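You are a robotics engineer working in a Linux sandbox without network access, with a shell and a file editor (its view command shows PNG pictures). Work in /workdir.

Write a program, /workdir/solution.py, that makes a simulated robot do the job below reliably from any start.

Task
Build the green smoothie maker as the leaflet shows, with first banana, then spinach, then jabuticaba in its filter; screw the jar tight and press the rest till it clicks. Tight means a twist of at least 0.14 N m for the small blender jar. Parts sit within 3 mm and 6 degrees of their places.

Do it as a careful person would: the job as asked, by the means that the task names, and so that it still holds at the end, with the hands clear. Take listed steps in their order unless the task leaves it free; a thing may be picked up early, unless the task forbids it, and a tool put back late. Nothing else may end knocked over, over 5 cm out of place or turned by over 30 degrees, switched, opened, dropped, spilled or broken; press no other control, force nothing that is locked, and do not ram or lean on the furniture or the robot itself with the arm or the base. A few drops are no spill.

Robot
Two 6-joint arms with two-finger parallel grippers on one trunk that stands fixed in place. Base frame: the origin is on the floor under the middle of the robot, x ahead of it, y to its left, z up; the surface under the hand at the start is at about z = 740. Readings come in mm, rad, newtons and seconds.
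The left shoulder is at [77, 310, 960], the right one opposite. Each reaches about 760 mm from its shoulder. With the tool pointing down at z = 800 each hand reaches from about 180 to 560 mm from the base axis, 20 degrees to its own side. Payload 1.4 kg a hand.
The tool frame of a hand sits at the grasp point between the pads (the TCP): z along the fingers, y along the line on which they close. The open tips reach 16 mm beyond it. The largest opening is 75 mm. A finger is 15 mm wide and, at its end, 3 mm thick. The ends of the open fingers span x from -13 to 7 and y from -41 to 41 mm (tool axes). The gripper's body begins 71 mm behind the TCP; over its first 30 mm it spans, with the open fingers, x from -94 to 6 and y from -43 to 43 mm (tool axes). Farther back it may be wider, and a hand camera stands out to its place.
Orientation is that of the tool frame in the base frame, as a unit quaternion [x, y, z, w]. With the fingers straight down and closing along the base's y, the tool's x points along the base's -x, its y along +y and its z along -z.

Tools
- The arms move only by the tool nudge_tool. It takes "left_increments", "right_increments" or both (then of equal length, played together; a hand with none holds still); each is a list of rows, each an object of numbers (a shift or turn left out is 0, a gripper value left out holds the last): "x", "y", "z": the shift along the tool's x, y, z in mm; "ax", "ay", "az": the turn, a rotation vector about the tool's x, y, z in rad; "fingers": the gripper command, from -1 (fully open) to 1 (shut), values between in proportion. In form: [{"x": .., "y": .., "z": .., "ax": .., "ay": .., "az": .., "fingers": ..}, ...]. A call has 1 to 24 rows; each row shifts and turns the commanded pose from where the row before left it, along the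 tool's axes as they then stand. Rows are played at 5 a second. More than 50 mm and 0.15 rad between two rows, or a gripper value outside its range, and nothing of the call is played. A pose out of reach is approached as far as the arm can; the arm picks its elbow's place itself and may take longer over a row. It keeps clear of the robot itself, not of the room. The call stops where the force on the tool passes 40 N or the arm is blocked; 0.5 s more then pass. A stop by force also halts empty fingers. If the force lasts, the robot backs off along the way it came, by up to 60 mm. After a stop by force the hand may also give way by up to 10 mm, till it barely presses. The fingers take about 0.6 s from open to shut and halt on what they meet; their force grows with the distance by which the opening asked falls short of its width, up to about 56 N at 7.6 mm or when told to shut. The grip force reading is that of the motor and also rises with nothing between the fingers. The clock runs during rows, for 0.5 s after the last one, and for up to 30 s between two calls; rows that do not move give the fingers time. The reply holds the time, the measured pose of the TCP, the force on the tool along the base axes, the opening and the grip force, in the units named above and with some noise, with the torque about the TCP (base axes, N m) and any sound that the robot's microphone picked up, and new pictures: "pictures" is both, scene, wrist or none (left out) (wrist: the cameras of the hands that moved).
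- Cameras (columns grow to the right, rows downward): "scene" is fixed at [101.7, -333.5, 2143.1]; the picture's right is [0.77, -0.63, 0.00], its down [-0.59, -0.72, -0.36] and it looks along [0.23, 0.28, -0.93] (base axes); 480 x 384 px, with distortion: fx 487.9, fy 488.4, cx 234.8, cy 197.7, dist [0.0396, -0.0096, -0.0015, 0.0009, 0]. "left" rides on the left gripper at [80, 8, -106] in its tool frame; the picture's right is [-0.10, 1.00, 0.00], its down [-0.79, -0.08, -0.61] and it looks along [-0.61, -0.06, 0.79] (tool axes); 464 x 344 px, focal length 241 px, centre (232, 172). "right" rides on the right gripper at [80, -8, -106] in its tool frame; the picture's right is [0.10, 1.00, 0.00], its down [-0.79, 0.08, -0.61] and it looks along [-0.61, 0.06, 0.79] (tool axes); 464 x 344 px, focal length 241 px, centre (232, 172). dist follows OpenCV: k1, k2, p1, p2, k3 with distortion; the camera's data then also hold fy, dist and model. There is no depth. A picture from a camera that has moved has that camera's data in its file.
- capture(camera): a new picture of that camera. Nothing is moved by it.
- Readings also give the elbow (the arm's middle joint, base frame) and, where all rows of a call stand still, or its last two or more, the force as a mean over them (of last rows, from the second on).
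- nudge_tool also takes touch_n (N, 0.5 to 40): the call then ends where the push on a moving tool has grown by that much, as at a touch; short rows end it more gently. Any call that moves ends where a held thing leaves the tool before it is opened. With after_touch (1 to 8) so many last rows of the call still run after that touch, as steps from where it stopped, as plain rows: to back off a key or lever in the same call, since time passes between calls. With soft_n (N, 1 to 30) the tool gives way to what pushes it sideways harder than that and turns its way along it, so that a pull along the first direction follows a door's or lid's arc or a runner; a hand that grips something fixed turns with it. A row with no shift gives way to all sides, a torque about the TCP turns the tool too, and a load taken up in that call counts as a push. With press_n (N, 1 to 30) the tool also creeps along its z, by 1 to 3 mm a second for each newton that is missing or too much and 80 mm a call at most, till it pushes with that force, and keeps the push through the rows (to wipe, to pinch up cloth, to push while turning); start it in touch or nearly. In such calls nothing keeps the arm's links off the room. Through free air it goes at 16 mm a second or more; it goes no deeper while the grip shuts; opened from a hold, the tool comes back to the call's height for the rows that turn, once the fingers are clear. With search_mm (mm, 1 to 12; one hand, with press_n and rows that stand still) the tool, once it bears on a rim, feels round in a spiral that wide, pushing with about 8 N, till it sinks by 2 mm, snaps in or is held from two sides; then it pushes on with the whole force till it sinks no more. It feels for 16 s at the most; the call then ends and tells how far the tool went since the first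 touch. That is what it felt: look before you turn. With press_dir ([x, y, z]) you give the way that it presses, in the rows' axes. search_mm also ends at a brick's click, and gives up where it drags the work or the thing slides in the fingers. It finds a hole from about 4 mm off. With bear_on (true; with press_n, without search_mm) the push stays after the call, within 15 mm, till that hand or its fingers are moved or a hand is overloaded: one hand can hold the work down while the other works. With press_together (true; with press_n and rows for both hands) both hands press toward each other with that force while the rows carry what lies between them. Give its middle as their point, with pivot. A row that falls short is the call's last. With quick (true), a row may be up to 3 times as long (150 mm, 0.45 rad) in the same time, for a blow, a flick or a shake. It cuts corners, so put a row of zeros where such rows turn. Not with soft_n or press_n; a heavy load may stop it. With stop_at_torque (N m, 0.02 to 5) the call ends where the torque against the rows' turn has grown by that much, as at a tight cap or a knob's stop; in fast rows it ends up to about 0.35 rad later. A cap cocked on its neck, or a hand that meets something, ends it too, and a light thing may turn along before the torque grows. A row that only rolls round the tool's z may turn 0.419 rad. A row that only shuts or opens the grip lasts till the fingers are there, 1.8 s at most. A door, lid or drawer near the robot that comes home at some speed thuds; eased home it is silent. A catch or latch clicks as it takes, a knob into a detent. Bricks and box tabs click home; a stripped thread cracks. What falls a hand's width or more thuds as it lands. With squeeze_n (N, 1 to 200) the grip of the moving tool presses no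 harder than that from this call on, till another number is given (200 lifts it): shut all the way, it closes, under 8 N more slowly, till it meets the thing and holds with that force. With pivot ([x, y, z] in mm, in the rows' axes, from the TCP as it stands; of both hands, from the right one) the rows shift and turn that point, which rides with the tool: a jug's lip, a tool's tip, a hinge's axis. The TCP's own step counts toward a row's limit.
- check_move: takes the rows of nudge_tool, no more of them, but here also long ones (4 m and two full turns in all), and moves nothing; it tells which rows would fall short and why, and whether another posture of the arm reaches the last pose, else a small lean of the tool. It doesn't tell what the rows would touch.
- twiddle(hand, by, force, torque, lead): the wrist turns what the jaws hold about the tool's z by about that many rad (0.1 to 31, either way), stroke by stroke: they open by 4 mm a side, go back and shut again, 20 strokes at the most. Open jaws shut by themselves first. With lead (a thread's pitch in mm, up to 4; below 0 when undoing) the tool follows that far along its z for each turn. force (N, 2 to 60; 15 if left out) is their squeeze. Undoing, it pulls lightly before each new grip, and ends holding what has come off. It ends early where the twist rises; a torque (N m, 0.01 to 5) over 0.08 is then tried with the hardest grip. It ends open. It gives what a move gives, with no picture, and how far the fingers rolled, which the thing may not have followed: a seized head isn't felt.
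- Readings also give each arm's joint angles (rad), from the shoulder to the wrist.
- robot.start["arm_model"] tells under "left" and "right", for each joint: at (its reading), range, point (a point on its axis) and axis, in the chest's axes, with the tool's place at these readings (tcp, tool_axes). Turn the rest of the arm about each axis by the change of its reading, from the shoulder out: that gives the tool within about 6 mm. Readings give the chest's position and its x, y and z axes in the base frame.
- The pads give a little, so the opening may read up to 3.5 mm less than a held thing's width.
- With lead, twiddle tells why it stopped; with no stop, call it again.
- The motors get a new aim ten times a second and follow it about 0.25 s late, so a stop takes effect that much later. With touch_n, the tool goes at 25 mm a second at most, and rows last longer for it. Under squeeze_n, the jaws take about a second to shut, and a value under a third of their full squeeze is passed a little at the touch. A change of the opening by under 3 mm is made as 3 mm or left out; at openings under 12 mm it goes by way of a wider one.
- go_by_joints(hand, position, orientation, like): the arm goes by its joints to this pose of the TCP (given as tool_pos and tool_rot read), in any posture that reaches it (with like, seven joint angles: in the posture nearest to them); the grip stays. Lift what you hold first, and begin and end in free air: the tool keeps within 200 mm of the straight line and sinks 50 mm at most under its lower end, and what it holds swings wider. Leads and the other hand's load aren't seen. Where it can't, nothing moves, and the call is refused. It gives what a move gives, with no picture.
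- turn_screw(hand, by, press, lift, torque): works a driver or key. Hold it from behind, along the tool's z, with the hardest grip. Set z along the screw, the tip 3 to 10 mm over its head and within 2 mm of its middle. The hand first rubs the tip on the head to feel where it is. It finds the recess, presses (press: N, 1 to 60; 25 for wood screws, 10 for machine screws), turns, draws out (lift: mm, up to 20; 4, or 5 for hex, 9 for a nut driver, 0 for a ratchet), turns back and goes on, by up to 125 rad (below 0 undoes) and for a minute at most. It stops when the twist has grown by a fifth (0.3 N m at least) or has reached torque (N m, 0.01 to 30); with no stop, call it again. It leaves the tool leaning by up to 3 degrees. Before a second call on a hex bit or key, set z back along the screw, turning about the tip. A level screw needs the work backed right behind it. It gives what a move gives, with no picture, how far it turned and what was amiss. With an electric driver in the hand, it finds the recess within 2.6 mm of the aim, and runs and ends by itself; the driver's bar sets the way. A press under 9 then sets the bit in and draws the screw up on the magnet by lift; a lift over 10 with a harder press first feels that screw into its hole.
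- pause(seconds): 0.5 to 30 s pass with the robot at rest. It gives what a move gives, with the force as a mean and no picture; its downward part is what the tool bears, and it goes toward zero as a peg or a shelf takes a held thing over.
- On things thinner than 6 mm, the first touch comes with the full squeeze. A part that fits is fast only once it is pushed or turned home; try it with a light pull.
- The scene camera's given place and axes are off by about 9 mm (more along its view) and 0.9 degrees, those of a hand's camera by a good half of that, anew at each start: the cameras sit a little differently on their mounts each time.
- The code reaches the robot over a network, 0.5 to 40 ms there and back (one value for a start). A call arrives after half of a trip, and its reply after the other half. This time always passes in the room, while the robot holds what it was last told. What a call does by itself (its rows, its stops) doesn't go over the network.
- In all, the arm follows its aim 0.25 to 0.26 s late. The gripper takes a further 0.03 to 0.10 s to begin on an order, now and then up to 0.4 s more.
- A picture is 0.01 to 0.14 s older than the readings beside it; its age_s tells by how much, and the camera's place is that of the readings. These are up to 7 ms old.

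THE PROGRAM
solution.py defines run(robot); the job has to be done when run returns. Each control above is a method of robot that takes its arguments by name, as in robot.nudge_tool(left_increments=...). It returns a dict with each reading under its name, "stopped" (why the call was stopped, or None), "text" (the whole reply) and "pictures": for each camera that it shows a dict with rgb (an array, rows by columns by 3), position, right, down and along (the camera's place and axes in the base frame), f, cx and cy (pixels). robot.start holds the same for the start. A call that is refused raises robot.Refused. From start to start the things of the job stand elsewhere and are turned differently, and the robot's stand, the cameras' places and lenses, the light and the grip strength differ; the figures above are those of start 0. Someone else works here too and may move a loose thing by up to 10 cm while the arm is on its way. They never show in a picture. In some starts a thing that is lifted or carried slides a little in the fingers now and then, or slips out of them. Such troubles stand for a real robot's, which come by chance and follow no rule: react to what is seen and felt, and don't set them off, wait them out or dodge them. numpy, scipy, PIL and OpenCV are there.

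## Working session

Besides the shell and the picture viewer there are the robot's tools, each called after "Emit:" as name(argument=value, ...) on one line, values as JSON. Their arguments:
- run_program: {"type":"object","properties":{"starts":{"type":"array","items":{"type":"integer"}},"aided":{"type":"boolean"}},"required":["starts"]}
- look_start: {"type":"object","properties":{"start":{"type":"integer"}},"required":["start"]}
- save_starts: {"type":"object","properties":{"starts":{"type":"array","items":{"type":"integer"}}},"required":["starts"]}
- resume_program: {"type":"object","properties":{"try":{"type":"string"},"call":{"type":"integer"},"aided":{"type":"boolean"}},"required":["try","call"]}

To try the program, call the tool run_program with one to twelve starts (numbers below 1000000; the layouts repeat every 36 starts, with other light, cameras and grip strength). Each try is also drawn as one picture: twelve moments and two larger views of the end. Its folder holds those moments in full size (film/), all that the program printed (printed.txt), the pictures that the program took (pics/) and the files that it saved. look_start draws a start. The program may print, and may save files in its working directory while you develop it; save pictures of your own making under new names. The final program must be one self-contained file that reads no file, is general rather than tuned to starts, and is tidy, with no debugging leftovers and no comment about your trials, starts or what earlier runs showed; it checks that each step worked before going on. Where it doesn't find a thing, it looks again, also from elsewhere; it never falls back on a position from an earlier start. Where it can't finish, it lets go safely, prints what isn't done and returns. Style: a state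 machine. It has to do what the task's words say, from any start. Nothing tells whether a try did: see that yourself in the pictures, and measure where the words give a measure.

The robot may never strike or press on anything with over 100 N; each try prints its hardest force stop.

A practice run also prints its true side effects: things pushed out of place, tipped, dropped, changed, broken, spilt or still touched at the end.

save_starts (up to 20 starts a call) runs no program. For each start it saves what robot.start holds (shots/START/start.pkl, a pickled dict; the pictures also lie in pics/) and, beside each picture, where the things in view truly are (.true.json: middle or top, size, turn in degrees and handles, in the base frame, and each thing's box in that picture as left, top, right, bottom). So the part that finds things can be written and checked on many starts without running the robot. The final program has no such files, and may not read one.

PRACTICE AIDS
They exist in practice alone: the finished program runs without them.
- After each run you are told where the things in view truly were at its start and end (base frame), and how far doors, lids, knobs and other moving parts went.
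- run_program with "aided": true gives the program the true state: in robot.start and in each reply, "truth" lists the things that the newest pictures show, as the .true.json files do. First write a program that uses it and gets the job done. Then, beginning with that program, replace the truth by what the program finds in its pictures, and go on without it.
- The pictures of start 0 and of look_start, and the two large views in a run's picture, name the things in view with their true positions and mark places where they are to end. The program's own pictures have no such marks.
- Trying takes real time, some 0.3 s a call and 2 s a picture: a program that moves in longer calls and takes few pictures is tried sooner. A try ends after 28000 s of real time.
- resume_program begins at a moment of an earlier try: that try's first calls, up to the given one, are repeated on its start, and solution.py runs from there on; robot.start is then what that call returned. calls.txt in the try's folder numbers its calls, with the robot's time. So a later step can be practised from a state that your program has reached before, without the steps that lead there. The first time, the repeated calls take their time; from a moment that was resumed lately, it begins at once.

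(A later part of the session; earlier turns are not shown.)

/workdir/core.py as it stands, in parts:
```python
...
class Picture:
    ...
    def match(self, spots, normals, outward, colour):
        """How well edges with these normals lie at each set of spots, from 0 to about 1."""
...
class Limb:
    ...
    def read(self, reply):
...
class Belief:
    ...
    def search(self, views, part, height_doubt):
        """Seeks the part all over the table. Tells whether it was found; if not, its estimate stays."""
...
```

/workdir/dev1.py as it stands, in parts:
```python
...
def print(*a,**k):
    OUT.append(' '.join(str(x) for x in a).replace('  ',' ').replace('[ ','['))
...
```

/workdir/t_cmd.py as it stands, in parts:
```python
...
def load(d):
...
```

Emit:
run_program(starts=[2184,2186,2187,2189,2190,2880,2883,2884,2886,2887,2888,2889], aided=true)

```text
start 2184: the program ran to its end; ended at 1723 s after 1099 calls; force stops 0; side effects: none; picture: runs/065_start2184/film.png
truly, at the start (base frame, mm): green motor base middle [514.0, -8.0, 793.0], turned -127.0 degrees; jar pad middle [442.0, 355.0, 758.0], turned -89.0 degrees; impeller plate middle [334.0, 329.0, 759.0], turned -89.0 degrees; gasket middle [444.0, 220.0, 757.0], turned -89.0 degrees; filter tube middle [476.0, -370.0, 817.0], turned -87.0 degrees; banana chunk middle [342.0, -207.0, 768.0], turned -87.0 degrees; frozen spinach ball middle [347.0, -292.0, 764.0], turned -87.0 degrees; frozen jabuticaba middle [351.0, -376.0, 763.0], turned -87.0 degrees; drive clutch middle [329.0, 193.0, 756.0], turned -89.0 degrees; jar collar middle [550.0, 356.0, 769.0], turned -89.0 degrees; small blender jar middle [549.0, -240.0, 823.0], turned -87.0 degrees; black jar lid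 middle [552.0, 221.0, 761.0], turned -89.0 degrees; filler cap middle [571.0, -365.0, 762.0], turned -87.0 degrees; beige fruit board middle [452.0, -286.0, 746.0], turned -87.0 degrees; grey draining board middle [443.0, 285.0, 747.0], turned -89.0 degrees
truly, at the end (base frame, mm): green motor base middle [514.0, -8.0, 793.0], turned -127.0 degrees; impeller plate middle [517.0, -9.0, 865.0], turned -134.0 degrees; gasket middle [516.0, -11.0, 860.0], turned -112.0 degrees; filter tube middle [516.0, -10.0, 928.0], turned -45.0 degrees; banana chunk middle [517.0, -10.0, 896.0], turned -71.0 degrees; frozen spinach ball middle [516.0, -12.0, 931.0], turned -55.0 degrees; frozen jabuticaba middle [517.0, -8.0, 959.0], turned -38.0 degrees; jar collar middle [517.0, -10.0, 859.0], turned -149.0 degrees; small blender jar middle [508.0, -27.0, 938.0], turned -118.0 degrees; black jar lid middle [517.0, -10.0, 1018.0], turned -114.0 degrees; filler cap middle [517.0, -10.0, 1034.0], turned -47.0 degrees; grey draining board middle [443.0, 285.0, 747.0], turned -89.0 degrees; beige fruit board middle [452.0, -286.0, 746.0], turned -87.0 degrees

start 2186: the program ran to its end; ended at 1312 s after 831 calls; force stops 0; side effects: none; picture: runs/065_start2186/film.png
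truly, at the start (base frame, mm): green motor base middle [535.0, -1.0, 793.0], turned -127.0 degrees; jar pad middle [438.0, 346.0, 758.0], turned -91.0 degrees; impeller plate middle [330.0, 322.0, 759.0], turned -91.0 degrees; gasket middle [436.0, 211.0, 757.0], turned -91.0 degrees; filter tube middle [460.0, -386.0, 817.0], turned -92.0 degrees; banana chunk middle [343.0, -211.0, 768.0], turned -92.0 degrees; frozen spinach ball middle [339.0, -296.0, 764.0], turned -92.0 degrees; frozen jabuticaba middle [335.0, -381.0, 763.0], turned -92.0 degrees; drive clutch middle [321.0, 187.0, 756.0], turned -91.0 degrees; jar collar middle [546.0, 344.0, 769.0], turned -91.0 degrees; small blender jar middle [546.0, -264.0, 823.0], turned -92.0 degrees; black jar lid middle [544.0, 209.0, 761.0], turned -91.0 degrees; filler cap middle [555.0, -390.0, 762.0], turned -92.0 degrees; beige fruit board middle [444.0, -301.0, 746.0], turned -92.0 degrees; grey draining board middle [437.0, 276.0, 747.0], turned -91.0 degrees
truly, at the end (base frame, mm): green motor base middle [535.0, -1.0, 793.0], turned -128.0 degrees; gasket middle [538.0, -2.0, 860.0], turned -109.0 degrees; filter tube middle [539.0, -2.0, 928.0], turned -47.0 degrees; banana chunk middle [538.0, -3.0, 896.0], turned -78.0 degrees; frozen spinach ball middle [540.0, -2.0, 931.0], turned -61.0 degrees; frozen jabuticaba middle [537.0, -2.0, 959.0], turned -45.0 degrees; jar collar middle [538.0, -3.0, 859.0], turned -125.0 degrees; small blender jar middle [529.0, -21.0, 938.0], turned -117.0 degrees; black jar lid middle [538.0, -3.0, 1018.0], turned -112.0 degrees; filler cap middle [538.0, -3.0, 1034.0], turned -49.0 degrees; grey draining board middle [437.0, 276.0, 747.0], turned -91.0 degrees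; beige fruit board middle [444.0, -301.0, 746.0], turned -92.0 degrees

start 2187: the program ran to its end; ended at 1229 s after 780 calls; force stops 1, the hardest at 40 N; side effects: none; picture: runs/065_start2187/film.png
truly, at the start (base frame, mm): green motor base middle [569.0, 26.0, 793.0], turned -76.0 degrees; jar pad middle [443.0, 342.0, 758.0], turned -88.0 degrees; impeller plate middle [336.0, 313.0, 759.0], turned -88.0 degrees; gasket middle [449.0, 207.0, 757.0], turned -88.0 degrees; filter tube middle [463.0, -367.0, 817.0], turned -95.0 degrees; banana chunk middle [351.0, -188.0, 768.0], turned -95.0 degrees; frozen spinach ball middle [345.0, -273.0, 764.0], turned -95.0 degrees; frozen jabuticaba middle [338.0, -357.0, 763.0], turned -95.0 degrees; drive clutch middle [335.0, 178.0, 756.0], turned -88.0 degrees; jar collar middle [551.0, 347.0, 769.0], turned -88.0 degrees; small blender jar middle [552.0, -248.0, 823.0], turned -95.0 degrees; black jar lid middle [557.0, 212.0, 761.0], turned -88.0 degrees; filler cap middle [557.0, -375.0, 762.0], turned -95.0 degrees; beige fruit board middle [449.0, -281.0, 746.0], turned -95.0 degrees; grey draining board middle [446.0, 272.0, 747.0], turned -88.0 degrees
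truly, at the end (base frame, mm): green motor base middle [569.0, 26.0, 793.0], turned -76.0 degrees; impeller plate middle [572.0, 28.0, 865.0], turned -124.0 degrees; gasket middle [573.0, 28.0, 860.0], turned -106.0 degrees; filter tube middle [573.0, 28.0, 928.0], turned -53.0 degrees; banana chunk middle [572.0, 27.0, 896.0], turned -84.0 degrees; frozen spinach ball middle [573.0, 29.0, 931.0], turned -64.0 degrees; frozen jabuticaba middle [575.0, 26.0, 959.0], turned -51.0 degrees; jar collar middle [573.0, 27.0, 859.0], turned -121.0 degrees; small blender jar middle [578.0, 9.0, 938.0], turned -73.0 degrees; black jar lid middle [573.0, 27.0, 1018.0], turned -106.0 degrees; filler cap middle [573.0, 27.0, 1034.0], turned -52.0 degrees; grey draining board middle [446.0, 273.0, 747.0], turned -88.0 degrees; beige fruit board middle [449.0, -281.0, 746.0], turned -95.0 degrees

start 2189: the program ran to its end; ended at 1381 s after 873 calls; force stops 1, the hardest at 40 N; side effects: none; picture: runs/065_start2189/film.png
truly, at the start (base frame, mm): green motor base middle [555.0, -4.0, 793.0], turned -100.0 degrees; jar pad middle [443.0, 390.0, 758.0], turned -86.0 degrees; impeller plate middle [337.0, 358.0, 759.0], turned -86.0 degrees; gasket middle [452.0, 255.0, 757.0], turned -86.0 degrees; filter tube middle [471.0, -397.0, 817.0], turned -85.0 degrees; banana chunk middle [332.0, -238.0, 768.0], turned -85.0 degrees; frozen spinach ball middle [339.0, -323.0, 764.0], turned -85.0 degrees; frozen jabuticaba middle [347.0, -408.0, 763.0], turned -85.0 degrees; drive clutch middle [338.0, 223.0, 756.0], turned -86.0 degrees; jar collar middle [551.0, 397.0, 769.0], turned -86.0 degrees; small blender jar middle [540.0, -265.0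, 823.0], turned -85.0 degrees; black jar lid middle [559.0, 262.0, 761.0], turned -86.0 degrees; filler cap middle [566.0, -389.0, 762.0], turned -85.0 degrees; beige fruit board middle [444.0, -314.0, 746.0], turned -85.0 degrees; grey draining board middle [447.0, 320.0, 747.0], turned -86.0 degrees
truly, at the end (base frame, mm): green motor base middle [555.0, -4.0, 793.0], turned -100.0 degrees; gasket middle [559.0, -4.0, 860.0], turned -121.0 degrees; filter tube middle [559.0, -5.0, 928.0], turned -41.0 degrees; banana chunk middle [559.0, -4.0, 896.0], turned -81.0 degrees; frozen spinach ball middle [560.0, -4.0, 931.0], turned -49.0 degrees; frozen jabuticaba middle [557.0, -5.0, 959.0], turned -40.0 degrees; jar collar middle [559.0, -5.0, 859.0], turned -152.0 degrees; small blender jar middle [554.0, -23.0, 938.0], turned -105.0 degrees; black jar lid middle [559.0, -5.0, 1018.0], turned -112.0 degrees; filler cap middle [559.0, -5.0, 1034.0], turned -45.0 degrees; grey draining board middle [447.0, 320.0, 747.0], turned -86.0 degrees; beige fruit board middle [444.0, -314.0, 746.0], turned -85.0 degrees

start 2190: the program ran to its end; ended at 1340 s after 830 calls; force stops 0; side effects: none; picture: runs/065_start2190/film.png
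truly, at the start (base frame, mm): green motor base middle [582.0, 43.0, 793.0], turned -102.0 degrees; jar pad middle [457.0, 369.0, 758.0], turned -84.0 degrees; impeller plate middle [352.0, 333.0, 759.0], turned -84.0 degrees; gasket middle [471.0, 235.0, 757.0], turned -84.0 degrees; filter tube middle [482.0, -388.0, 817.0], turned -84.0 degrees; banana chunk middle [340.0, -233.0, 768.0], turned -84.0 degrees; frozen spinach ball middle [349.0, -317.0, 764.0], turned -84.0 degrees; frozen jabuticaba middle [358.0, -402.0, 763.0], turned -84.0 degrees; drive clutch middle [359.0, 198.0, 756.0], turned -84.0 degrees; jar collar middle [564.0, 380.0, 769.0], turned -84.0 degrees; small blender jar middle [548.0, -254.0, 823.0], turned -84.0 degrees; black jar lid middle [578.0, 246.0, 761.0], turned -84.0 degrees; filler cap middle [577.0, -378.0, 762.0], turned -84.0 degrees; beige fruit board middle [453.0, -306.0, 746.0], turned -84.0 degrees; grey draining board middle [464.0, 299.0, 747.0], turned -84.0 degrees
truly, at the end (base frame, mm): green motor base middle [582.0, 43.0, 793.0], turned -103.0 degrees; impeller plate middle [587.0, 42.0, 865.0], turned -119.0 degrees; gasket middle [586.0, 43.0, 860.0], turned -98.0 degrees; filter tube middle [586.0, 42.0, 928.0], turned -39.0 degrees; banana chunk middle [587.0, 42.0, 896.0], turned -89.0 degrees; frozen spinach ball middle [584.0, 42.0, 931.0], turned -48.0 degrees; frozen jabuticaba middle [587.0, 45.0, 959.0], turned -32.0 degrees; jar collar middle [586.0, 42.0, 859.0], turned -121.0 degrees; small blender jar middle [582.0, 23.0, 938.0], turned -102.0 degrees; black jar lid middle [586.0, 42.0, 1018.0], turned -104.0 degrees; filler cap middle [586.0, 42.0, 1034.0], turned -43.0 degrees; beige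 fruit board middle [453.0, -306.0, 746.0], turned -84.0 degrees; grey draining board middle [464.0, 300.0, 747.0], turned -84.0 degrees

start 2880: the program ran to its end; ended at 1628 s after 1040 calls; force stops 0; side effects: none; picture: runs/065_start2880/film.png
truly, at the start (base frame, mm): green motor base middle [550.0, 0.0, 793.0], turned -57.0 degrees; jar pad middle [435.0, 355.0, 758.0], turned -92.0 degrees; impeller plate middle [326.0, 335.0, 759.0], turned -92.0 degrees; gasket middle [430.0, 221.0, 757.0], turned -92.0 degrees; filter tube middle [471.0, -379.0, 817.0], turned -85.0 degrees; banana chunk middle [331.0, -221.0, 768.0], turned -85.0 degrees; frozen spinach ball middle [339.0, -306.0, 764.0], turned -85.0 degrees; frozen jabuticaba middle [346.0, -390.0, 763.0], turned -85.0 degrees; drive clutch middle [314.0, 200.0, 756.0], turned -92.0 degrees; jar collar middle [543.0, 351.0, 769.0], turned -92.0 degrees; small blender jar middle [539.0, -247.0, 823.0], turned -85.0 degrees; black jar lid middle [537.0, 216.0, 761.0], turned -92.0 degrees; filler cap middle [566.0, -371.0, 762.0], turned -85.0 degrees; grey draining board middle [432.0, 286.0, 747.0], turned -92.0 degrees; beige fruit board middle [443.0, -296.0, 746.0], turned -85.0 degrees
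truly, at the end (base frame, mm): green motor base middle [550.0, 0.0, 793.0], turned -57.0 degrees; gasket middle [553.0, 3.0, 860.0], turned -122.0 degrees; filter tube middle [553.0, 4.0, 928.0], turned -43.0 degrees; banana chunk middle [552.0, 4.0, 896.0], turned -69.0 degrees; frozen spinach ball middle [554.0, 5.0, 931.0], turned -49.0 degrees; frozen jabuticaba middle [554.0, 6.0, 959.0], turned -33.0 degrees; jar collar middle [553.0, 3.0, 859.0], turned -136.0 degrees; small blender jar middle [563.0, -14.0, 938.0], turned -60.0 degrees; black jar lid middle [553.0, 3.0, 1018.0], turned -113.0 degrees; filler cap middle [553.0, 3.0, 1034.0], turned -46.0 degrees; grey draining board middle [432.0, 286.0, 747.0], turned -92.0 degrees; beige fruit board middle [443.0, -296.0, 746.0], turned -85.0 degrees

start 2883: the program ran to its end; ended at 1446 s after 922 calls; force stops 0; side effects: none; picture: runs/065_start2883/film.png
truly, at the start (base frame, mm): green motor base middle [531.0, 16.0, 793.0], turned -80.0 degrees; jar pad middle [443.0, 336.0, 758.0], turned -88.0 degrees; impeller plate middle [336.0, 308.0, 759.0], turned -88.0 degrees; gasket middle [447.0, 201.0, 757.0], turned -88.0 degrees; filter tube middle [452.0, -372.0, 817.0], turned -95.0 degrees; banana chunk middle [343.0, -192.0, 768.0], turned -95.0 degrees; frozen spinach ball middle [335.0, -277.0, 764.0], turned -95.0 degrees; frozen jabuticaba middle [328.0, -361.0, 763.0], turned -95.0 degrees; drive clutch middle [333.0, 173.0, 756.0], turned -88.0 degrees; jar collar middle [551.0, 339.0, 769.0], turned -88.0 degrees; small blender jar middle [543.0, -254.0, 823.0], turned -95.0 degrees; black jar lid middle [555.0, 204.0, 761.0], turned -88.0 degrees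; filler cap middle [547.0, -381.0, 762.0], turned -95.0 degrees; beige fruit board middle [440.0, -286.0, 746.0], turned -95.0 degrees; grey draining board middle [445.0, 266.0, 747.0], turned -88.0 degrees
truly, at the end (base frame, mm): green motor base middle [530.0, 17.0, 793.0], turned -81.0 degrees; gasket middle [533.0, 18.0, 860.0], turned -120.0 degrees; filter tube middle [532.0, 18.0, 928.0], turned -51.0 degrees; banana chunk middle [534.0, 18.0, 896.0], turned -82.0 degrees; frozen spinach ball middle [532.0, 17.0, 931.0], turned -65.0 degrees; frozen jabuticaba middle [535.0, 19.0, 959.0], turned -50.0 degrees; jar collar middle [534.0, 17.0, 859.0], turned -134.0 degrees; small blender jar middle [535.0, -2.0, 938.0], turned -87.0 degrees; black jar lid middle [534.0, 17.0, 1018.0], turned -108.0 degrees; filler cap middle [534.0, 17.0, 1034.0], turned -52.0 degrees; grey draining board middle [446.0, 267.0, 747.0], turned -88.0 degrees; beige fruit board middle [440.0, -286.0, 746.0], turned -95.0 degrees

start 2884: the program ran to its end; ended at 1307 s after 820 calls; force stops 0; side effects: none; picture: runs/065_start2884/film.png
truly, at the start (base frame, mm): green motor base middle [546.0, 10.0, 793.0], turned -61.0 degrees; jar pad middle [430.0, 335.0, 758.0], turned -88.0 degrees; impeller plate middle [323.0, 306.0, 759.0], turned -88.0 degrees; gasket middle [435.0, 200.0, 757.0], turned -88.0 degrees; filter tube middle [472.0, -399.0, 817.0], turned -86.0 degrees; banana chunk middle [335.0, -238.0, 768.0], turned -86.0 degrees; frozen spinach ball middle [341.0, -323.0, 764.0], turned -86.0 degrees; frozen jabuticaba middle [347.0, -408.0, 763.0], turned -86.0 degrees; drive clutch middle [321.0, 171.0, 756.0], turned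 -88.0 degrees; jar collar middle [538.0, 339.0, 769.0], turned -88.0 degrees; small blender jar middle [543.0, -268.0, 823.0], turned -86.0 degrees; black jar lid middle [543.0, 204.0, 761.0], turned -88.0 degrees; filler cap middle [567.0, -393.0, 762.0], turned -86.0 degrees; grey draining board middle [433.0, 265.0, 747.0], turned -88.0 degrees; beige fruit board middle [446.0, -316.0, 746.0], turned -86.0 degrees
truly, at the end (base frame, mm): green motor base middle [546.0, 10.0, 793.0], turned -62.0 degrees; gasket middle [549.0, 13.0, 860.0], turned -117.0 degrees; filter tube middle [549.0, 12.0, 928.0], turned -40.0 degrees; banana chunk middle [549.0, 12.0, 896.0], turned -80.0 degrees; frozen spinach ball middle [549.0, 10.0, 931.0], turned -50.0 degrees; frozen jabuticaba middle [550.0, 14.0, 959.0], turned -32.0 degrees; jar collar middle [549.0, 12.0, 859.0], turned -131.0 degrees; small blender jar middle [554.0, -6.0, 938.0], turned -75.0 degrees; black jar lid middle [549.0, 12.0, 1018.0], turned -107.0 degrees; filler cap middle [549.0, 12.0, 1034.0], turned -44.0 degrees; grey draining board middle [433.0, 266.0, 747.0], turned -88.0 degrees; beige fruit board middle [446.0, -316.0, 746.0], turned -86.0 degrees

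start 2886: the program ran to its end; ended at 1133 s after 715 calls; force stops 0; side effects: none; picture: runs/065_start2886/film.png
truly, at the start (base frame, mm): green motor base middle [548.0, -24.0, 793.0], turned -82.0 degrees; jar pad middle [464.0, 385.0, 758.0], turned -93.0 degrees; impeller plate middle [355.0, 365.0, 759.0], turned -93.0 degrees; gasket middle [458.0, 250.0, 757.0], turned -93.0 degrees; filter tube middle [475.0, -368.0, 817.0], turned -84.0 degrees; banana chunk middle [334.0, -211.0, 768.0], turned -84.0 degrees; frozen spinach ball middle [342.0, -296.0, 764.0], turned -84.0 degrees; frozen jabuticaba middle [351.0, -380.0, 763.0], turned -84.0 degrees; drive clutch middle [341.0, 231.0, 756.0], turned -93.0 degrees; jar collar middle [572.0, 380.0, 769.0], turned -93.0 degrees; small blender jar middle [542.0, -235.0, 823.0], turned -84.0 degrees; black jar lid middle [565.0, 245.0, 761.0], turned -93.0 degrees; filler cap middle [570.0, -359.0, 762.0], turned -84.0 degrees; beige fruit board middle [447.0, -285.0, 746.0], turned -84.0 degrees; grey draining board middle [461.0, 315.0, 747.0], turned -93.0 degrees
truly, at the end (base frame, mm): green motor base middle [548.0, -24.0, 793.0], turned -82.0 degrees; gasket middle [552.0, -23.0, 860.0], turned -121.0 degrees; filter tube middle [552.0, -23.0, 928.0], turned -45.0 degrees; banana chunk middle [552.0, -23.0, 896.0], turned -74.0 degrees; frozen spinach ball middle [554.0, -23.0, 931.0], turned -55.0 degrees; frozen jabuticaba middle [550.0, -23.0, 959.0], turned -44.0 degrees; jar collar middle [552.0, -23.0, 859.0], turned -137.0 degrees; small blender jar middle [555.0, -42.0, 938.0], turned -80.0 degrees; black jar lid middle [552.0, -23.0, 1018.0], turned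 -119.0 degrees; filler cap middle [552.0, -23.0, 1034.0], turned -49.0 degrees; beige fruit board middle [447.0, -285.0, 746.0], turned -84.0 degrees; grey draining board middle [461.0, 315.0, 747.0], turned -93.0 degrees

start 2887: the program ran to its end; ended at 1384 s after 841 calls; force stops 0; side effects: none; picture: runs/065_start2887/film.png
truly, at the start (base frame, mm): green motor base middle [572.0, 64.0, 793.0], turned -95.0 degrees; jar pad middle [435.0, 384.0, 758.0], turned -88.0 degrees; impeller plate middle [327.0, 356.0, 759.0], turned -88.0 degrees; gasket middle [438.0, 249.0, 757.0], turned -88.0 degrees; filter tube middle [485.0, -386.0, 817.0], turned -89.0 degrees; banana chunk middle [358.0, -218.0, 768.0], turned -89.0 degrees; frozen spinach ball middle [359.0, -303.0, 764.0], turned -89.0 degrees; frozen jabuticaba middle [360.0, -388.0, 763.0], turned -89.0 degrees; drive clutch middle [324.0, 221.0, 756.0], turned -88.0 degrees; jar collar middle [543.0, 387.0, 769.0], turned -88.0 degrees; small blender jar middle [563.0, -260.0, 823.0], turned -89.0 degrees; black jar lid middle [546.0, 252.0, 761.0], turned -88.0 degrees; filler cap middle [580.0, -385.0, 762.0], turned -89.0 degrees; beige fruit board middle [464.0, -301.0, 746.0], turned -89.0 degrees; grey draining board middle [436.0, 314.0, 747.0], turned -88.0 degrees
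truly, at the end (base frame, mm): green motor base middle [572.0, 64.0, 793.0], turned -96.0 degrees; gasket middle [576.0, 63.0, 860.0], turned -106.0 degrees; filter tube middle [575.0, 63.0, 928.0], turned -41.0 degrees; banana chunk middle [575.0, 63.0, 896.0], turned -99.0 degrees; frozen spinach ball middle [574.0, 64.0, 931.0], turned -52.0 degrees; frozen jabuticaba middle [574.0, 65.0, 959.0], turned -38.0 degrees; jar collar middle [576.0, 63.0, 859.0], turned -126.0 degrees; small blender jar middle [575.0, 44.0, 938.0], turned -95.0 degrees; black jar lid middle [576.0, 63.0, 1018.0], turned -107.0 degrees; filler cap middle [576.0, 63.0, 1034.0], turned -43.0 degrees; grey draining board middle [436.0, 314.0, 747.0], turned -88.0 degrees; beige fruit board middle [464.0, -301.0, 746.0], turned -89.0 degrees

start 2888: the program ran to its end; ended at 1505 s after 956 calls; force stops 0; side effects: none; picture: runs/065_start2888/film.png
truly, at the start (base frame, mm): green motor base middle [532.0, 25.0, 793.0], turned -71.0 degrees; jar pad middle [431.0, 358.0, 758.0], turned -87.0 degrees; impeller plate middle [325.0, 327.0, 759.0], turned -87.0 degrees; gasket middle [438.0, 223.0, 757.0], turned -87.0 degrees; filter tube middle [484.0, -384.0, 817.0], turned -89.0 degrees; banana chunk middle [357.0, -216.0, 768.0], turned -89.0 degrees; frozen spinach ball middle [358.0, -301.0, 764.0], turned -89.0 degrees; frozen jabuticaba middle [359.0, -386.0, 763.0], turned -89.0 degrees; drive clutch middle [325.0, 192.0, 756.0], turned -87.0 degrees; jar collar middle [539.0, 364.0, 769.0], turned -87.0 degrees; small blender jar middle [563.0, -258.0, 823.0], turned -89.0 degrees; black jar lid middle [546.0, 229.0, 761.0], turned -87.0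 degrees; filler cap middle [579.0, -384.0, 762.0], turned -89.0 degrees; grey draining board middle [435.0, 288.0, 747.0], turned -87.0 degrees; beige fruit board middle [463.0, -300.0, 746.0], turned -89.0 degrees
truly, at the end (base frame, mm): green motor base middle [532.0, 25.0, 793.0], turned -71.0 degrees; gasket middle [535.0, 28.0, 860.0], turned -119.0 degrees; filter tube middle [535.0, 28.0, 928.0], turned -42.0 degrees; banana chunk middle [536.0, 29.0, 896.0], turned -70.0 degrees; frozen spinach ball middle [536.0, 27.0, 931.0], turned -57.0 degrees; frozen jabuticaba middle [534.0, 29.0, 959.0], turned -39.0 degrees; jar collar middle [536.0, 26.0, 859.0], turned -136.0 degrees; small blender jar middle [540.0, 8.0, 938.0], turned -77.0 degrees; black jar lid middle [536.0, 26.0, 1018.0], turned -108.0 degrees; filler cap middle [536.0, 26.0, 1034.0], turned -45.0 degrees; grey draining board middle [435.0, 288.0, 747.0], turned -87.0 degrees; beige fruit board middle [463.0, -300.0, 746.0], turned -89.0 degrees

start 2889: the program ran to its end; ended at 1814 s after 1125 calls; force stops 0; side effects: none; picture: runs/065_start2889/film.png
truly, at the start (base frame, mm): green motor base middle [571.0, -9.0, 793.0], turned -71.0 degrees; jar pad middle [443.0, 379.0, 758.0], turned -92.0 degrees; impeller plate middle [334.0, 357.0, 759.0], turned -92.0 degrees; gasket middle [438.0, 244.0, 757.0], turned -92.0 degrees; filter tube middle [463.0, -388.0, 817.0], turned -95.0 degrees; banana chunk middle [354.0, -208.0, 768.0], turned -95.0 degrees; frozen spinach ball middle [346.0, -292.0, 764.0], turned -95.0 degrees; frozen jabuticaba middle [339.0, -377.0, 763.0], turned -95.0 degrees; drive clutch middle [323.0, 223.0, 756.0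], turned -92.0 degrees; jar collar middle [551.0, 375.0, 769.0], turned -92.0 degrees; small blender jar middle [554.0, -270.0, 823.0], turned -95.0 degrees; black jar lid middle [546.0, 240.0, 761.0], turned -92.0 degrees; filler cap middle [558.0, -397.0, 762.0], turned -95.0 degrees; grey draining board middle [441.0, 309.0, 747.0], turned -92.0 degrees; beige fruit board middle [451.0, -302.0, 746.0], turned -95.0 degrees
truly, at the end (base frame, mm): green motor base middle [571.0, -8.0, 793.0], turned -71.0 degrees; gasket middle [574.0, -7.0, 860.0], turned -125.0 degrees; filter tube middle [573.0, -6.0, 928.0], turned -53.0 degrees; banana chunk middle [571.0, -6.0, 896.0], turned -81.0 degrees; frozen spinach ball middle [572.0, -7.0, 931.0], turned -65.0 degrees; frozen jabuticaba middle [574.0, -4.0, 959.0], turned -44.0 degrees; jar collar middle [575.0, -7.0, 859.0], turned -135.0 degrees; small blender jar middle [580.0, -26.0, 938.0], turned -75.0 degrees; black jar lid middle [575.0, -7.0, 1018.0], turned -115.0 degrees; filler cap middle [575.0, -7.0, 1034.0], turned -53.0 degrees; grey draining board middle [441.0, 309.0, 747.0], turned -92.0 degrees; beige fruit board middle [451.0, -302.0, 746.0], turned -95.0 degrees
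```

```bash
cd /workdir; cat judge.py | head -30; python3 judge.py 065 2>&1 | cut -c1-330
```

```text
import sys,pickle,glob,re
for pat in sys.argv[1:]:
  for run in sorted(glob.glob('runs/%s*'%pat)):
    C=pickle.load(open(run+'/calls.pkl','rb')); M=pickle.load(open(run+'/marks.pkl','rb')); txt=open(run+'/log.txt').read()
    ms=sorted(M); st=lambda n:next((b for a,b in ms[::-1] if a<n),'')
    H=[(c[0],c[3]['heard']) for c in C if c[3].get('heard') and c[3]['heard']!='thud']
    net=sum(h.count('snap')-h.count('pop') for _,h in H)
    ks=[k for k in ms if k[1]=='SCREW jar']; thread='-'
    if ks:
        T=M[ks[0]]['truth']; E=M[ms[-1]]['truth']; thread='%d'%((T['jar']['yaw']-T['collar']['yaw']-E['jar']['yaw']+E['collar']['yaw']+180)%360+180)
    print(run[5:],'net',net,'thread',thread,' '.join('%s(%s#%d)'%(h,st(n)[:3]+st(n)[st(n).find(' '):][:4],n) for n,h in H))
    for l in txt.split('\n'):
        if l and not l.startswith((' ','==','END','The smoothie')): print('      ',l[:150])
065_start2184 net 4 thread 360 snap(INS clu#86) snap(TAM col#257) pop(SCR jar#562) snap(TIG jar#651) snap(INS lid#1037) snap(INS cap#1089)
       !! TRUTH moved collar [550. 356. 748.] -> [520. 360. 748.] tilt 0 yaw -89.0
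       grasp: the collar is not where it was
       !! TRUTH moved gasket [444. 220. 755.] -> [442. 214. 755.] tilt 0 yaw -90.0
065_start2186 net 4 thread 361 snap(INS clu#75) snap(TAM col#220) pop(SCR jar#361) snap(TIG jar#447) snap(INS lid#760) snap(INS cap#821)
065_start2187 net 4 thread 360 snap(INS clu#84) snap(TAM col#187) pop(INS jar#328) snap(TIG jar#428) snap(INS lid#718) snap(INS cap#769)
       !! TRUTH moved gasket [449. 207. 755.] -> [448. 201. 756.] tilt 1 yaw -88.0
065_start2189 net 4 thread 360 snap(INS clu#66) snap(TAM col#179) pop(INS jar#366) snap(TIG jar#473) snap, pop(INS lid#796) snap(REF lid#814) snap(INS cap#863)
       !! TRUTH moved collar [551. 397. 748.] -> [522. 388. 748.] tilt 0 yaw -88.0
       grasp: the collar is not where it was
065_start2190 net 4 thread 359 snap(INS clu#82) snap(TAM col#215) pop(SCR jar#371) snap(TIG jar#453) snap(INS lid#764) snap(INS cap#821)
       !! TRUTH moved gasket [471. 235. 755.] -> [471. 229. 755.] tilt 1 yaw -85.0
065_start2880 net 4 thread 361 snap(INS clu#71) snap(TAM col#199) pop(SCR jar#496) snap(TIG jar#578) snap, pop(INS lid#957) snap(REF lid#975) snap(INS cap#1030)
065_start2883 net 4 thread 359 snap(INS clu#80) snap(TAM col#199) pop(SCR jar#454) snap(TIG jar#545) snap(INS lid#848) snap(INS cap#911)
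       !! TRUTH moved gasket [447. 201. 755.] -> [446. 195. 755.] tilt 0 yaw -86.0
065_start2884 net 4 thread 360 snap(INS clu#102) snap(TAM col#194) pop(SCR jar#391) snap(TIG jar#480) snap(INS lid#762) snap(INS cap#810)
       !! TRUTH moved clutch [321. 171. 747.5] -> [369. 193. 747.5] tilt 0 yaw -83.0
       grasp: the clutch is not where it was
       grasp: the left arm fell short: row 3 (row 3: the arm would meet the robot's body; short by 4.0 mm and 0.0 rad)
       !! TRUTH moved gasket [435. 200. 755.] -> [437. 193. 756.] tilt 1 yaw -92.0
065_start2886 net 4 thread 361 snap(INS clu#75) snap(TAM col#185) pop(SCR jar#334) snap(TIG jar#421) snap(INS lid#662) snap(INS cap#705)
065_start2887 net 4 thread 361 snap(INS clu#61) snap(TAM col#196) pop(SCR jar#359) snap(TIG jar#449) snap(INS lid#780) snap(INS cap#831)
       !! TRUTH moved jar [562.7 -241.  748. ] -> [560. -245.1 750. ] tilt 2 yaw -96.0
065_start2888 net 4 thread 360 snap(INS clu#77) snap(TAM col#171) pop(SCR jar#447) snap(TIG jar#534) snap(INS lid#891) snap(INS cap#946)
       !! TRUTH moved gasket [439. 223. 755.] -> [440. 216. 756.] tilt 1 yaw -88.0
065_start2889 net 4 thread 361 snap(INS clu#102) snap(TAM col#194) pop(SCR jar#599) snap(TIG jar#687) snap(INS lid#1033) snap(INS cap#1115)
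       tighten: the left arm fell short: stopped in row 4 (left hand): the arm was blocked (hand on something outside); the commanded pose is now the measure
       tighten: the left arm fell short: stopped in row 10 (left hand): the arm was blocked (hand on something outside); the commanded pose is now the measur
       tighten: the left arm fell short: stopped in row 10 (left hand): the arm was blocked (hand on something outside); the commanded pose is now the measur
```

```bash
cd /workdir && grep -n "^==" runs/065_start2889/log.txt | sed -n '/CARRY jar/,/LOCATE filter/p' | cut -c1-120 | head -30; echo; awk '/== TIGHTEN jar/{f=1} /LOCATE filter/{f=0} f' runs/065_start2889/log.txt | grep -v "sight\|look" | cut -c1-220 | head -60
```

```text
241:== CARRY jar #311 t488 try0
254:== INSERT jar #325 t503 try0
369:== RELEASE jar #585 t903 try0
370:== CHECK jar #590 t912 try0
374:== SCREW jar #592 t912 try0
400:== TIGHTEN jar #673 t1085 try0
413:== RECOVER jar #716 t1168 try1
415:== SCREW jar #721 t1177 try1
420:== TIGHTEN jar #724 t1177 try1
426:== RECOVER jar #737 t1202 try2
428:== SCREW jar #742 t1211 try2
433:== TIGHTEN jar #745 t1211 try2
439:== RECOVER jar #757 t1232 try3
441:== SCREW jar #762 t1241 try3
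446:== TIGHTEN jar #765 t1241 try3
454:== ADVANCE jar #797 t1299 try3
455:== LOCATE filter #797 t1299 try0

== TIGHTEN jar #673 t1085 try0
  press 12 l
  #687 t1116 l f [-0.3 1.2 2.9] w 75.0 gf 0.1 | heard: snap
  press 17 l
  settle [-1.7 -2.1 0.4] -> [0.5 -0.7 -2. ] 2
  #693 t1128 r {'squeeze_n': 200} f [-2.7 -2.9 -0.5] w 4.8 gf 49.9 |  tw0.06 tw0.13 tw0.18 tw0.37 tw0.10 tw0.20 tw0.11 tw0.13 tw0.19 tw0.44 tw0.26 tw0.21 tw0.23 tw0.24 tw0.55 tw1.19
  stroke 54 pitch 54 felt [0.5 -0.6] screwed 348 handle -64 stalled 1 true: jar -75.0 tilt 0 31.0 coll -135.0 6.0 base -71.0
  #716 t1168 l f [-1.9 1.7 1. ] w 75.0 gf 0.2 | stopped in row 4 (left hand): the arm was blocked (hand on something outside); the commanded pose is now the measured one
tighten: the left arm fell short: stopped in row 4 (left hand): the arm was blocked (hand on something outside); the commanded pose is now the measured one
== RECOVER jar #716 t1168 try1
== SCREW jar #721 t1177 try1
  bearing jar near -64 -> -78 true -75.0
== TIGHTEN jar #724 t1177 try1
  #737 t1202 l f [0.1 0.5 -0.1] w 75.0 gf 0.0 | stopped in row 10 (left hand): the arm was blocked (hand on something outside); the commanded pose is now the measured one
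tighten: the left arm fell short: stopped in row 10 (left hand): the arm was blocked (hand on something outside); the commanded pose is now the measured one
== RECOVER jar #737 t1202 try2
== SCREW jar #742 t1211 try2
  bearing jar near -78 -> -76 true -75.0
== TIGHTEN jar #745 t1211 try2
  #757 t1232 l f [-0.5 0. -0.7] w 75.0 gf 0.0 | stopped in row 10 (left hand): the arm was blocked (hand on something outside); the commanded pose is now the measured one
tighten: the left arm fell short: stopped in row 10 (left hand): the arm was blocked (hand on something outside); the commanded pose is now the measured one
== RECOVER jar #757 t1232 try3
== SCREW jar #762 t1241 try3
  bearing jar near -76 -> -77 true -75.0
== TIGHTEN jar #765 t1241 try3
  settle [-1.5 -2.3 6.1] -> [0.5 -0.3 1.7] 6
  #786 t1278 r {'squeeze_n': 200} f [2.3 -2.8 0.4] w 5.1 gf 49.5 |  tw0.81 tw1.02
  stroke 54 pitch 54 felt [0.3 -0.4] screwed 350 handle -80 stalled 1 true: jar -75.0 tilt 0 31.0 coll -135.0 6.0 base -71.0
== ADVANCE jar #797 t1299 try3
```

```bash
cd /workdir && for s in 2187 2189; do grep -n -B4 -A2 "force on the tool\|stopped" runs/065_start$s/log.txt | grep -v "sight\|look" | cut -c1-260 | head -24; echo; done
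```

```text
144-  collar est [0. 0. 7.4] tilt 0.6 | err [-0.1 -0. -0.6] true tilt 0 yaw -119
145-  settle [0.7 -0.1 -0.5] -> [0.7 -0.1 -0.5] 0
146-  press 12 l
147:  #187 t297 l f [6.3 -2.5 1.7] w 41.8 gf 0.1 | heard: snap stopped in row 8 (left hand): the force on the tool passed its limit at 40 N (the readings are from after the stop); the commanded pose is now the measured one
148-  press 17 l
149-== CHECK collar #190 t302 try0

149-  collar est [-0.2 0.1 7.4] tilt 0.5 | err [-0.3 0.4 -0.6] true tilt 0 yaw -142
150-  settle [-0.3 -0.3 2. ] -> [-0.4 0. -1.2] 1
151-  press 12 l
152:  #179 t282 l f [2.9 -1.9 0.7] w 41.6 gf 0.1 | heard: snap stopped in row 8 (left hand): the force on the tool passed its limit at 40 N (the readings are from after the stop); the commanded pose is now the measured one
153-  press 17 l
154-== CHECK collar #182 t287 try1
```

```bash
cd /workdir && python3 - <<'E'
import pickle,numpy as np
np.set_printoptions(precision=2,suppress=True,linewidth=200)
C=pickle.load(open('runs/065_start2889/calls.pkl','rb'))
for n,name,kw,o in C:
    if (676<=n<=690 or 712<=n<=718 or 726<=n<=739 or 768<=n<=797) and name!='capture' and 'left_increments' in kw:
        rows=kw['left_increments']; d=np.sum([[r.get(k,0) for k in ('x','y','z','ax','ay','az')] for r in rows],0)
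        print(n,len(rows),d,np.array(o['left_tool_pos']),np.array(o['left_ft_force']),np.array(o['left_joint angles'])[[0,1,3,4,5,6]],(o['stopped'] or '')[:20])
E
```

```text
676 17 [ 47.53   7.66 195.05   0.05  -0.54  -0.  ] [494.7  78.1 911.7] [0.3 0.3 0.5] [ 0.39  0.3   2.16 -0.4   1.28 -0.15] 
677 1 [0 0 0 0 0 0] [494.6  78.1 911.6] [-0.7  0.7  0.1] [ 0.39  0.3   2.16 -0.4   1.28 -0.15] 
679 9 [-8.51 -1.96 70.91 -0.01 -0.01  0.01] [542.8  35.  886. ] [-0.5  0.5  1.2] [ 0.44  0.55  1.91 -0.41  1.33 -0.13] 
680 1 [0 0 0 0 0 0] [542.8  35.  886. ] [-1.5  1.4  0.5] [ 0.44  0.55  1.91 -0.41  1.33 -0.13] 
682 10 [-6.28 -2.78 25.03  0.    0.    0.01] [559.8  16.4 882.2] [-1.6  1.  -0.4] [ 0.46  0.63  1.79 -0.39  1.35 -0.12] 
684 8 [ 7.72  0.05  3.75 -0.    0.    0.01] [563.3  15.1 877.7] [-2.2  0.7  0.6] [ 0.46  0.65  1.78 -0.4   1.35 -0.13] 
685 7 [25.79 -2.38 -1.27  0.01  0.08 -0.02] [563.3  15.6 876.7] [-1.2  0.6  3.1] [ 0.46  0.65  1.78 -0.4   1.35 -0.13] 
686 22 [ 0.12 -0.9  -4.01  0.   -0.   -0.  ] [563.1  14.4 876.5] [-2.4  1.4  3.4] [ 0.46  0.65  1.79 -0.42  1.35 -0.12] 
687 22 [ 0.45 -2.08 -9.18  0.   -0.   -0.  ] [563.4  15.2 875.6] [-0.3  1.2  2.9] [ 0.46  0.66  1.79 -0.42  1.34 -0.12] 
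688 11 [53.45 -6.9   3.13  0.02  0.14 -0.03] [562.4  15.2 874. ] [-2.2  1.6  9.1] [ 0.46  0.66  1.8  -0.43  1.34 -0.13] 
716 4 [ 1.1  -0.82  0.02  0.   -0.    0.  ] [563.7  14.2 876.5] [-1.9  1.7  1. ] [ 0.46  0.66  1.8  -0.44  1.33 -0.12] stopped in row 4 (le
717 16 [  1.68 -17.66 -99.14   0.01   0.     0.  ] [483.1  58.7 913.3] [ 0.8 -0.7  1.2] [ 0.45  0.29  2.19 -0.46  1.32 -0.13] 
718 1 [0 0 0 0 0 0] [483.   58.7 913.3] [ 0.4 -0.9 -0.7] [ 0.45  0.29  2.19 -0.46  1.32 -0.13] 
727 17 [ 44.16   4.85 190.45   0.05  -0.55  -0.  ] [492.7  82.4 907.2] [-0.1 -1.2  1. ] [ 0.38  0.3   2.17 -0.4   1.28 -0.16] 
728 1 [0 0 0 0 0 0] [492.7  82.4 907.2] [-0.7 -0.4  0.7] [ 0.38  0.3   2.17 -0.4   1.28 -0.16] 
730 9 [-9.68 -2.29 72.03 -0.01 -0.01  0.01] [542.6  37.5 883.1] [-0.7  0.9  1.4] [ 0.44  0.55  1.91 -0.41  1.33 -0.13] 
731 1 [0 0 0 0 0 0] [542.6  37.5 883.3] [-1.5  0.6  0.2] [ 0.44  0.55  1.91 -0.41  1.33 -0.13] 
733 10 [-7.31 -4.69 25.8   0.   -0.    0.01] [559.2  16.2 876.8] [-0.7  1.3  0.7] [ 0.46  0.64  1.79 -0.38  1.35 -0.13] 
735 8 [ 8.18  1.75  1.99  0.    0.   -0.  ] [561.9  16.2 876.6] [-0.5  0.9  0.9] [ 0.46  0.65  1.79 -0.4   1.35 -0.13] 
736 7 [24.78 -4.15 -0.68  0.01  0.08 -0.01] [560.9  15.9 875.9] [-0.8  0.5  3.3] [ 0.46  0.65  1.8  -0.41  1.35 -0.13] 
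737 10 [51.47 -5.31  1.3   0.01  0.14 -0.03] [563.2  14.6 876.6] [ 0.1  0.5 -0.1] [ 0.46  0.65  1.8  -0.44  1.35 -0.12] stopped in row 10 (l
738 16 [  1.78 -15.47 -99.48   0.     0.     0.  ] [483.1  62.3 912.6] [ 1.7 -0.8 -0.4] [ 0.45  0.28  2.2  -0.46  1.34 -0.13] 
739 1 [0 0 0 0 0 0] [483.1  62.3 912.6] [ 0.7 -0.9 -0.7] [ 0.45  0.28  2.2  -0.46  1.34 -0.13] 
768 1 [0 0 0 0 0 0] [493.1  82.8 910.1] [-1.1 -1.1  1.2] [ 0.38  0.29  2.17 -0.38  1.28 -0.16] 
770 9 [-12.23  -2.63  73.4   -0.01  -0.03   0.01] [545.4  37.2 886.8] [-1.3  1.3  0.7] [ 0.43  0.55  1.91 -0.42  1.33 -0.14] 
771 1 [0 0 0 0 0 0] [545.4  37.2 886.8] [-0.2  1.5 -0.3] [ 0.43  0.55  1.91 -0.42  1.33 -0.14] 
773 10 [-4.5  -6.29 25.35  0.    0.01  0.  ] [561.   16.  880.9] [-2.4  1.5  0.6] [ 0.46  0.64  1.79 -0.39  1.35 -0.13] 
775 7 [ 8.81 -1.18  2.17  0.01  0.    0.01] [562.1  15.1 876.7] [-0.6  0.5  1.3] [ 0.46  0.65  1.79 -0.41  1.35 -0.13] 
776 7 [23.88 -2.08 -0.79  0.    0.07 -0.02] [561.8  14.9 875.8] [-0.9  0.8  2.5] [ 0.46  0.65  1.79 -0.41  1.35 -0.13] 
777 10 [51.41 -5.38  1.6   0.01  0.15 -0.04] [561.7  15.2 874.1] [-2.6  2.   7.1] [ 0.46  0.65  1.79 -0.41  1.35 -0.13] 
795 14 [-79.56   8.03  -2.75  -0.02  -0.23   0.05] [563.1  14.4 876.2] [-1.8  0.4  0.8] [ 0.46  0.65  1.79 -0.41  1.35 -0.12] 
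796 14 [   6.52    2.98 -101.61    0.01    0.01   -0.  ] [495.1  76.2 911.5] [ 1.7 -0.5 -0.6] [ 0.39  0.3   2.16 -0.4   1.29 -0.16] 
797 1 [0 0 0 0 0 0] [495.1  76.2 911.5] [ 0.5 -1.8 -0.1] [ 0.39  0.3   2.16 -0.4   1.29 -0.16] 
```

```bash
cd /workdir && sed -n '254,369p' runs/065_start2889/log.txt | cut -c1-150 | head -70
```

```text
== INSERT jar #325 t503 try0
 look115 #328 l: base 0.44 coll 0.59
 look116 #329 l: base 0.46 coll 0.61 jar 0.30/0.44(10)
 look117 #330 r:
  jar est [-1.1 6.9 52.2] tilt 2.9 | err [-0.8 1.3 -0.8] true tilt 1 yaw -70
  settle [-1.1 -0.1 3.7] -> [-0.4 0.5 0.5] 12
 look118 #344 l: base 0.52 coll 0.69 jar 0.45
 look119 #345 r:
  jar est [-1.  1.1 54.3] tilt 0.4 | err [-0.5 1.7 -1.7] true tilt 4 yaw -69
  settle [-0.  1.5 0.3] -> [0.2 -0.7 0.9] 3
 look120 #349 l: base 0.54 coll 0.74 jar 0.45
 look121 #350 r:
  jar est [-0. -0.6 55. ] tilt 0.7 | err [-1.8 1.9 -2. ] true tilt 5 yaw -70
 look122 #352 l: base 0.56 coll 0.60 jar 0.47
 look123 #353 r:
  jar est [0.8 -1.3 46.7] tilt 1.6 | err [-0.9 1.2 -1.3] true tilt 5 yaw -70
 look124 #355 l: base 0.53 coll 0.62 jar 0.44(2)
 look125 #356 r:
  jar est [0.5 -1.1 44.7] tilt 1.6 | err [0.1 0.5 -3.3] true tilt 6 yaw -69
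 look126 #361 l: base 0.57 coll 0.63
 look127 #362 l: base 0.59 coll 0.66 jar 0.32(2)
 look128 #363 r:
  jar est [0.8 0.1 56.4] tilt 0.3 | err [0.4 0.6 -3.6] true tilt 4 yaw -69
  settle [0.8 -0.2 2.4] -> [-0.3 0.7 0.7] 12
 look129 #376 l: base 0.53 coll 0.64 jar 0.33
 look130 #377 r:
  jar est [-0.5 0.1 54.6] tilt 0.4 | err [0.1 1.6 -2.4] true tilt 4 yaw -69
 look131 #379 l: base 0.57 coll 0.66 jar 0.30/0.44(4)
 look132 #380 r:
  jar est [-0.2 0.9 47.1] tilt 4.1 | err [-0.6 1.5 0.1] true tilt 4 yaw -69
 look133 #382 l: base 0.55 coll 0.67 jar 0.32/0.40
 look134 #383 r:
  jar est [-1.1 -0. 43.7] tilt 4.6 | err [-0.5 -0.5 -3.3] true tilt 5 yaw -69
 look135 #389 l: base 0.50 coll 0.71
 look136 #390 l: base 0.55 coll 0.71 jar 0.44(2)
 look137 #391 r:
  jar est [-2. -1.9 52.7] tilt 1.7 | err [-1.5 0.6 -2.3] true tilt 6 yaw -69
  settle [-5.2 -0. -1.3] -> [-2.5 0.3 -5.6] 11
 look138 #403 l: base 0.58 coll 0.66 jar 0.39(2)
 look139 #404 r:
  jar est [-0.2 -0.3 47.5] tilt 2.7 | err [-0.9 0.1 -1.5] true tilt 6 yaw -70
  settle [-0.4 3.5 3.3] -> [2.6 1.2 0.7] 13
 look140 #419 l: base 0.55 coll 0.69 jar 0.44
 look141 #420 r:
  jar est [2.9 2.1 53.9] tilt 1.8 | err [-1.8 1.6 -0.1] true tilt 4 yaw -70
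  settle [2.3 1.6 -0.1] -> [-1.2 -1.7 1.2] 11
 look142 #432 l: base 0.53 coll 0.69 jar 0.42
 look143 #433 r:
  jar est [0.9 -1.9 54.5] tilt 2.0 | err [-1.9 0.5 -0.5] true tilt 4 yaw -70
  settle [-1.4 -0.8 0.5] -> [2.3 -0.9 1.2] 12
 look144 #447 l: base 0.55 coll 0.69 jar 0.45
 look145 #448 r:
  jar est [5.2 0.2 48.3] tilt 4.7 | err [-1.5 0.7 0.3] true tilt 6 yaw -70
 look146 #450 l: base 0.56 coll 0.67 jar 0.39
 look147 #451 r:
  jar est [4.7 1. 46.6] tilt 4.6 | err [-2.  0.4 -1.4] true tilt 7 yaw -70
 look148 #457 l: base 0.54 coll 0.66
 look149 #458 l: base 0.55 coll 0.64 jar 0.32/0.44(4)
 look150 #459 r:
  jar est [-0.5 -2.4 57.9] tilt 1.8 | err [-0.9 -0.8 0.9] true tilt 3 yaw -69
  settle [0.3 -4.3 3.9] -> [2.8 -0.7 1.2] 12
 look151 #472 l: base 0.47/0.55 coll 0.62 jar 0.37(4)
 look152 #473 r:
  jar est [-1.3 3.3 52.7] tilt 2.8 | err [-1.1 -0.3 -1.3] true tilt 4 yaw -70
  settle [0.6 0.7 3.1] -> [0.5 0. 1.3] 2
 look153 #477 l: base 0.57 coll 0.68 jar 0.27/0.38(12)
 look154 #478 r:
  jar est [-3.4 6.2 53.1] tilt 5.7 | err [-2.8 4.7 -3.9] true tilt 4 yaw -69
  settle [0.3 -5.4 3.1] -> [1.1 -0.8 4.4] 14
 look155 #494 l: base 0.62 coll 0.64 jar 0.38/0.43(3)
```

```bash
cd /workdir && cat > t_ins.py <<'E'
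import glob,re,sys
for run in sorted(sum((glob.glob('runs/%s_*'%p) for p in sys.argv[1:]),[])):
    L=open(run+'/log.txt').read().split('\n'); i=next(k for k,l in enumerate(L) if l.startswith('== INSERT jar')); j=next(k for k,l in enumerate(L) if l.startswith('== SCREW jar'))
    E=[]
    for l in L[i:j]:
        m=re.match(r'\s+jar est \[(.*?)\] tilt (\S+) \| err \[(.*?)\] true tilt (\d+)',l)
        if m: E.append(([float(x) for x in m[1].split()],float(m[2]),[float(x) for x in m[3].split()],int(m[4])))
    att=[E[k-1] for k in range(1,len(E)) if E[k][0][2]<49.5<E[k-1][0][2]]
    n0,n1=(int(re.search(r'#(\d+)',L[k])[1]) for k in (i,j))
    print(run[-9:],'calls',n1-n0,'att',len(att),' | '.join('t%.0f/%d e%.0f,%.0f'%(a[1],a[3],a[2][0],a[2][1]) for a in att[:2]+att[2:][-1:]))
E
python3 t_ins.py 061 062 065; sed -n 1,25p t_jar.py | cut -c1-200
```

```text
_start720 calls 32 att 1 t1/1 e0,0
_start723 calls 37 att 1 t2/6 e-1,2
_start724 calls 134 att 2 t0/1 e-1,2 | t2/3 e0,1
_start726 calls 112 att 3 t1/6 e-3,3 | t2/3 e4,-17 | t1/6 e0,-1
_start727 calls 34 att 1 t1/2 e-1,3
_start728 calls 82 att 4 t2/1 e-2,4 | t0/3 e-2,4 | t0/3 e-2,1
_start729 calls 29 att 1 t2/1 e-2,2
_start730 calls 62 att 2 t2/2 e-3,2 | t0/1 e-2,1
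_start732 calls 71 att 3 t0/4 e-1,3 | t1/1 e2,-3 | t1/0 e-2,3
_start734 calls 30 att 1 t0/1 e-1,2
_start751 calls 64 att 2 t2/1 e-2,2 | t1/1 e-1,-2
_start754 calls 27 att 1 t0/1 e-1,2
start1441 calls 60 att 1 t1/1 e-1,2
start1442 calls 41 att 1 t0/1 e0,-0
start1445 calls 36 att 1 t2/2 e-2,2
start1451 calls 40 att 1 t2/2 e-1,-0
start1453 calls 53 att 1 t0/1 e-0,-0
start1455 calls 27 att 1 t0/1 e-1,2
start1456 calls 78 att 2 t1/1 e-0,2 | t1/3 e-1,2
start1457 calls 23 att 1 t1/1 e-1,2
start1458 calls 33 att 1 t1/1 e-1,2
start1459 calls 48 att 1 t0/3 e0,2
start1460 calls 93 att 4 t1/1 e-3,3 | t2/1 e-3,3 | t1/1 e-4,3
start1461 calls 23 att 1 t0/1 e-2,2
start2184 calls 151 att 3 t1/3 e-2,2 | t3/4 e0,1 | t2/3 e-1,2
start2186 calls 19 att 1 t0/1 e1,0
start2187 calls 25 att 1 t2/1 e0,2
start2189 calls 64 att 1 t1/1 e-2,1
start2190 calls 26 att 1 t1/5 e-3,4
start2880 calls 147 att 4 t2/5 e-1,2 | t1/4 e2,1 | t0/2 e-0,1
start2883 calls 115 att 2 t2/5 e1,3 | t0/8 e1,-1
start2884 calls 46 att 1 t1/4 e1,2
start2886 calls 22 att 1 t0/5 e-1,4
start2887 calls 22 att 1 t1/4 e-0,5
start2888 calls 140 att 4 t1/3 e-0,3 | t2/2 e3,-6 | t1/1 e-1,2
start2889 calls 267 att 7 t1/5 e-2,2 | t0/4 e0,2 | t0/3 e2,-1
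# t_jar.py VARIANT RUNS... : replays the estimator over the jar's carry/insert looks
import sys,pickle,glob,re,numpy as np
exec(open('core.py').read()+open('dev1.py').read())
P=__builtins__.print; V=sys.argv[1]; allerr=[]
def sight_jar(job,v,worker):
    B,p=job.belief,job.part
    if V=='cur': return B.sight(v,p,3)
    if V=='w0': return B.sight(v,p,0 if worker else 3)
    if V=='none': return B.sight(v,p,0)
    if V=='skip': return worker or B.sight(v,p,3)
    if V.startswith('hinge'):
        s,doubt=B.fit(v,p),B.doubt.copy()
        B.loosen(p,np.r_[1,.3,1,np.radians([.7,3,1.5])]); f=B.fit(v,p)
        if f.share>max(s.share+.1,p.clear_share): s=f
        else: B.doubt=doubt
        if s.share>p.least_share: B.accept(v,p,s)
for g in sys.argv[2:]:
  for run in sorted(glob.glob('runs/%s*'%g)):
    L=[]
    for l in pickle.load(open(run+'/looks.pkl','rb')):
        J=unpack(l['job'])
        if J.todo and J.step.name=='jar' and J.part.held and J.state in (State.CARRY,State.INSERT): L.append((l,J))
        elif L: break
    if len(L)<5: continue
    job=unpack(L[0][0]['job']); B=job.belief; out=[]
```

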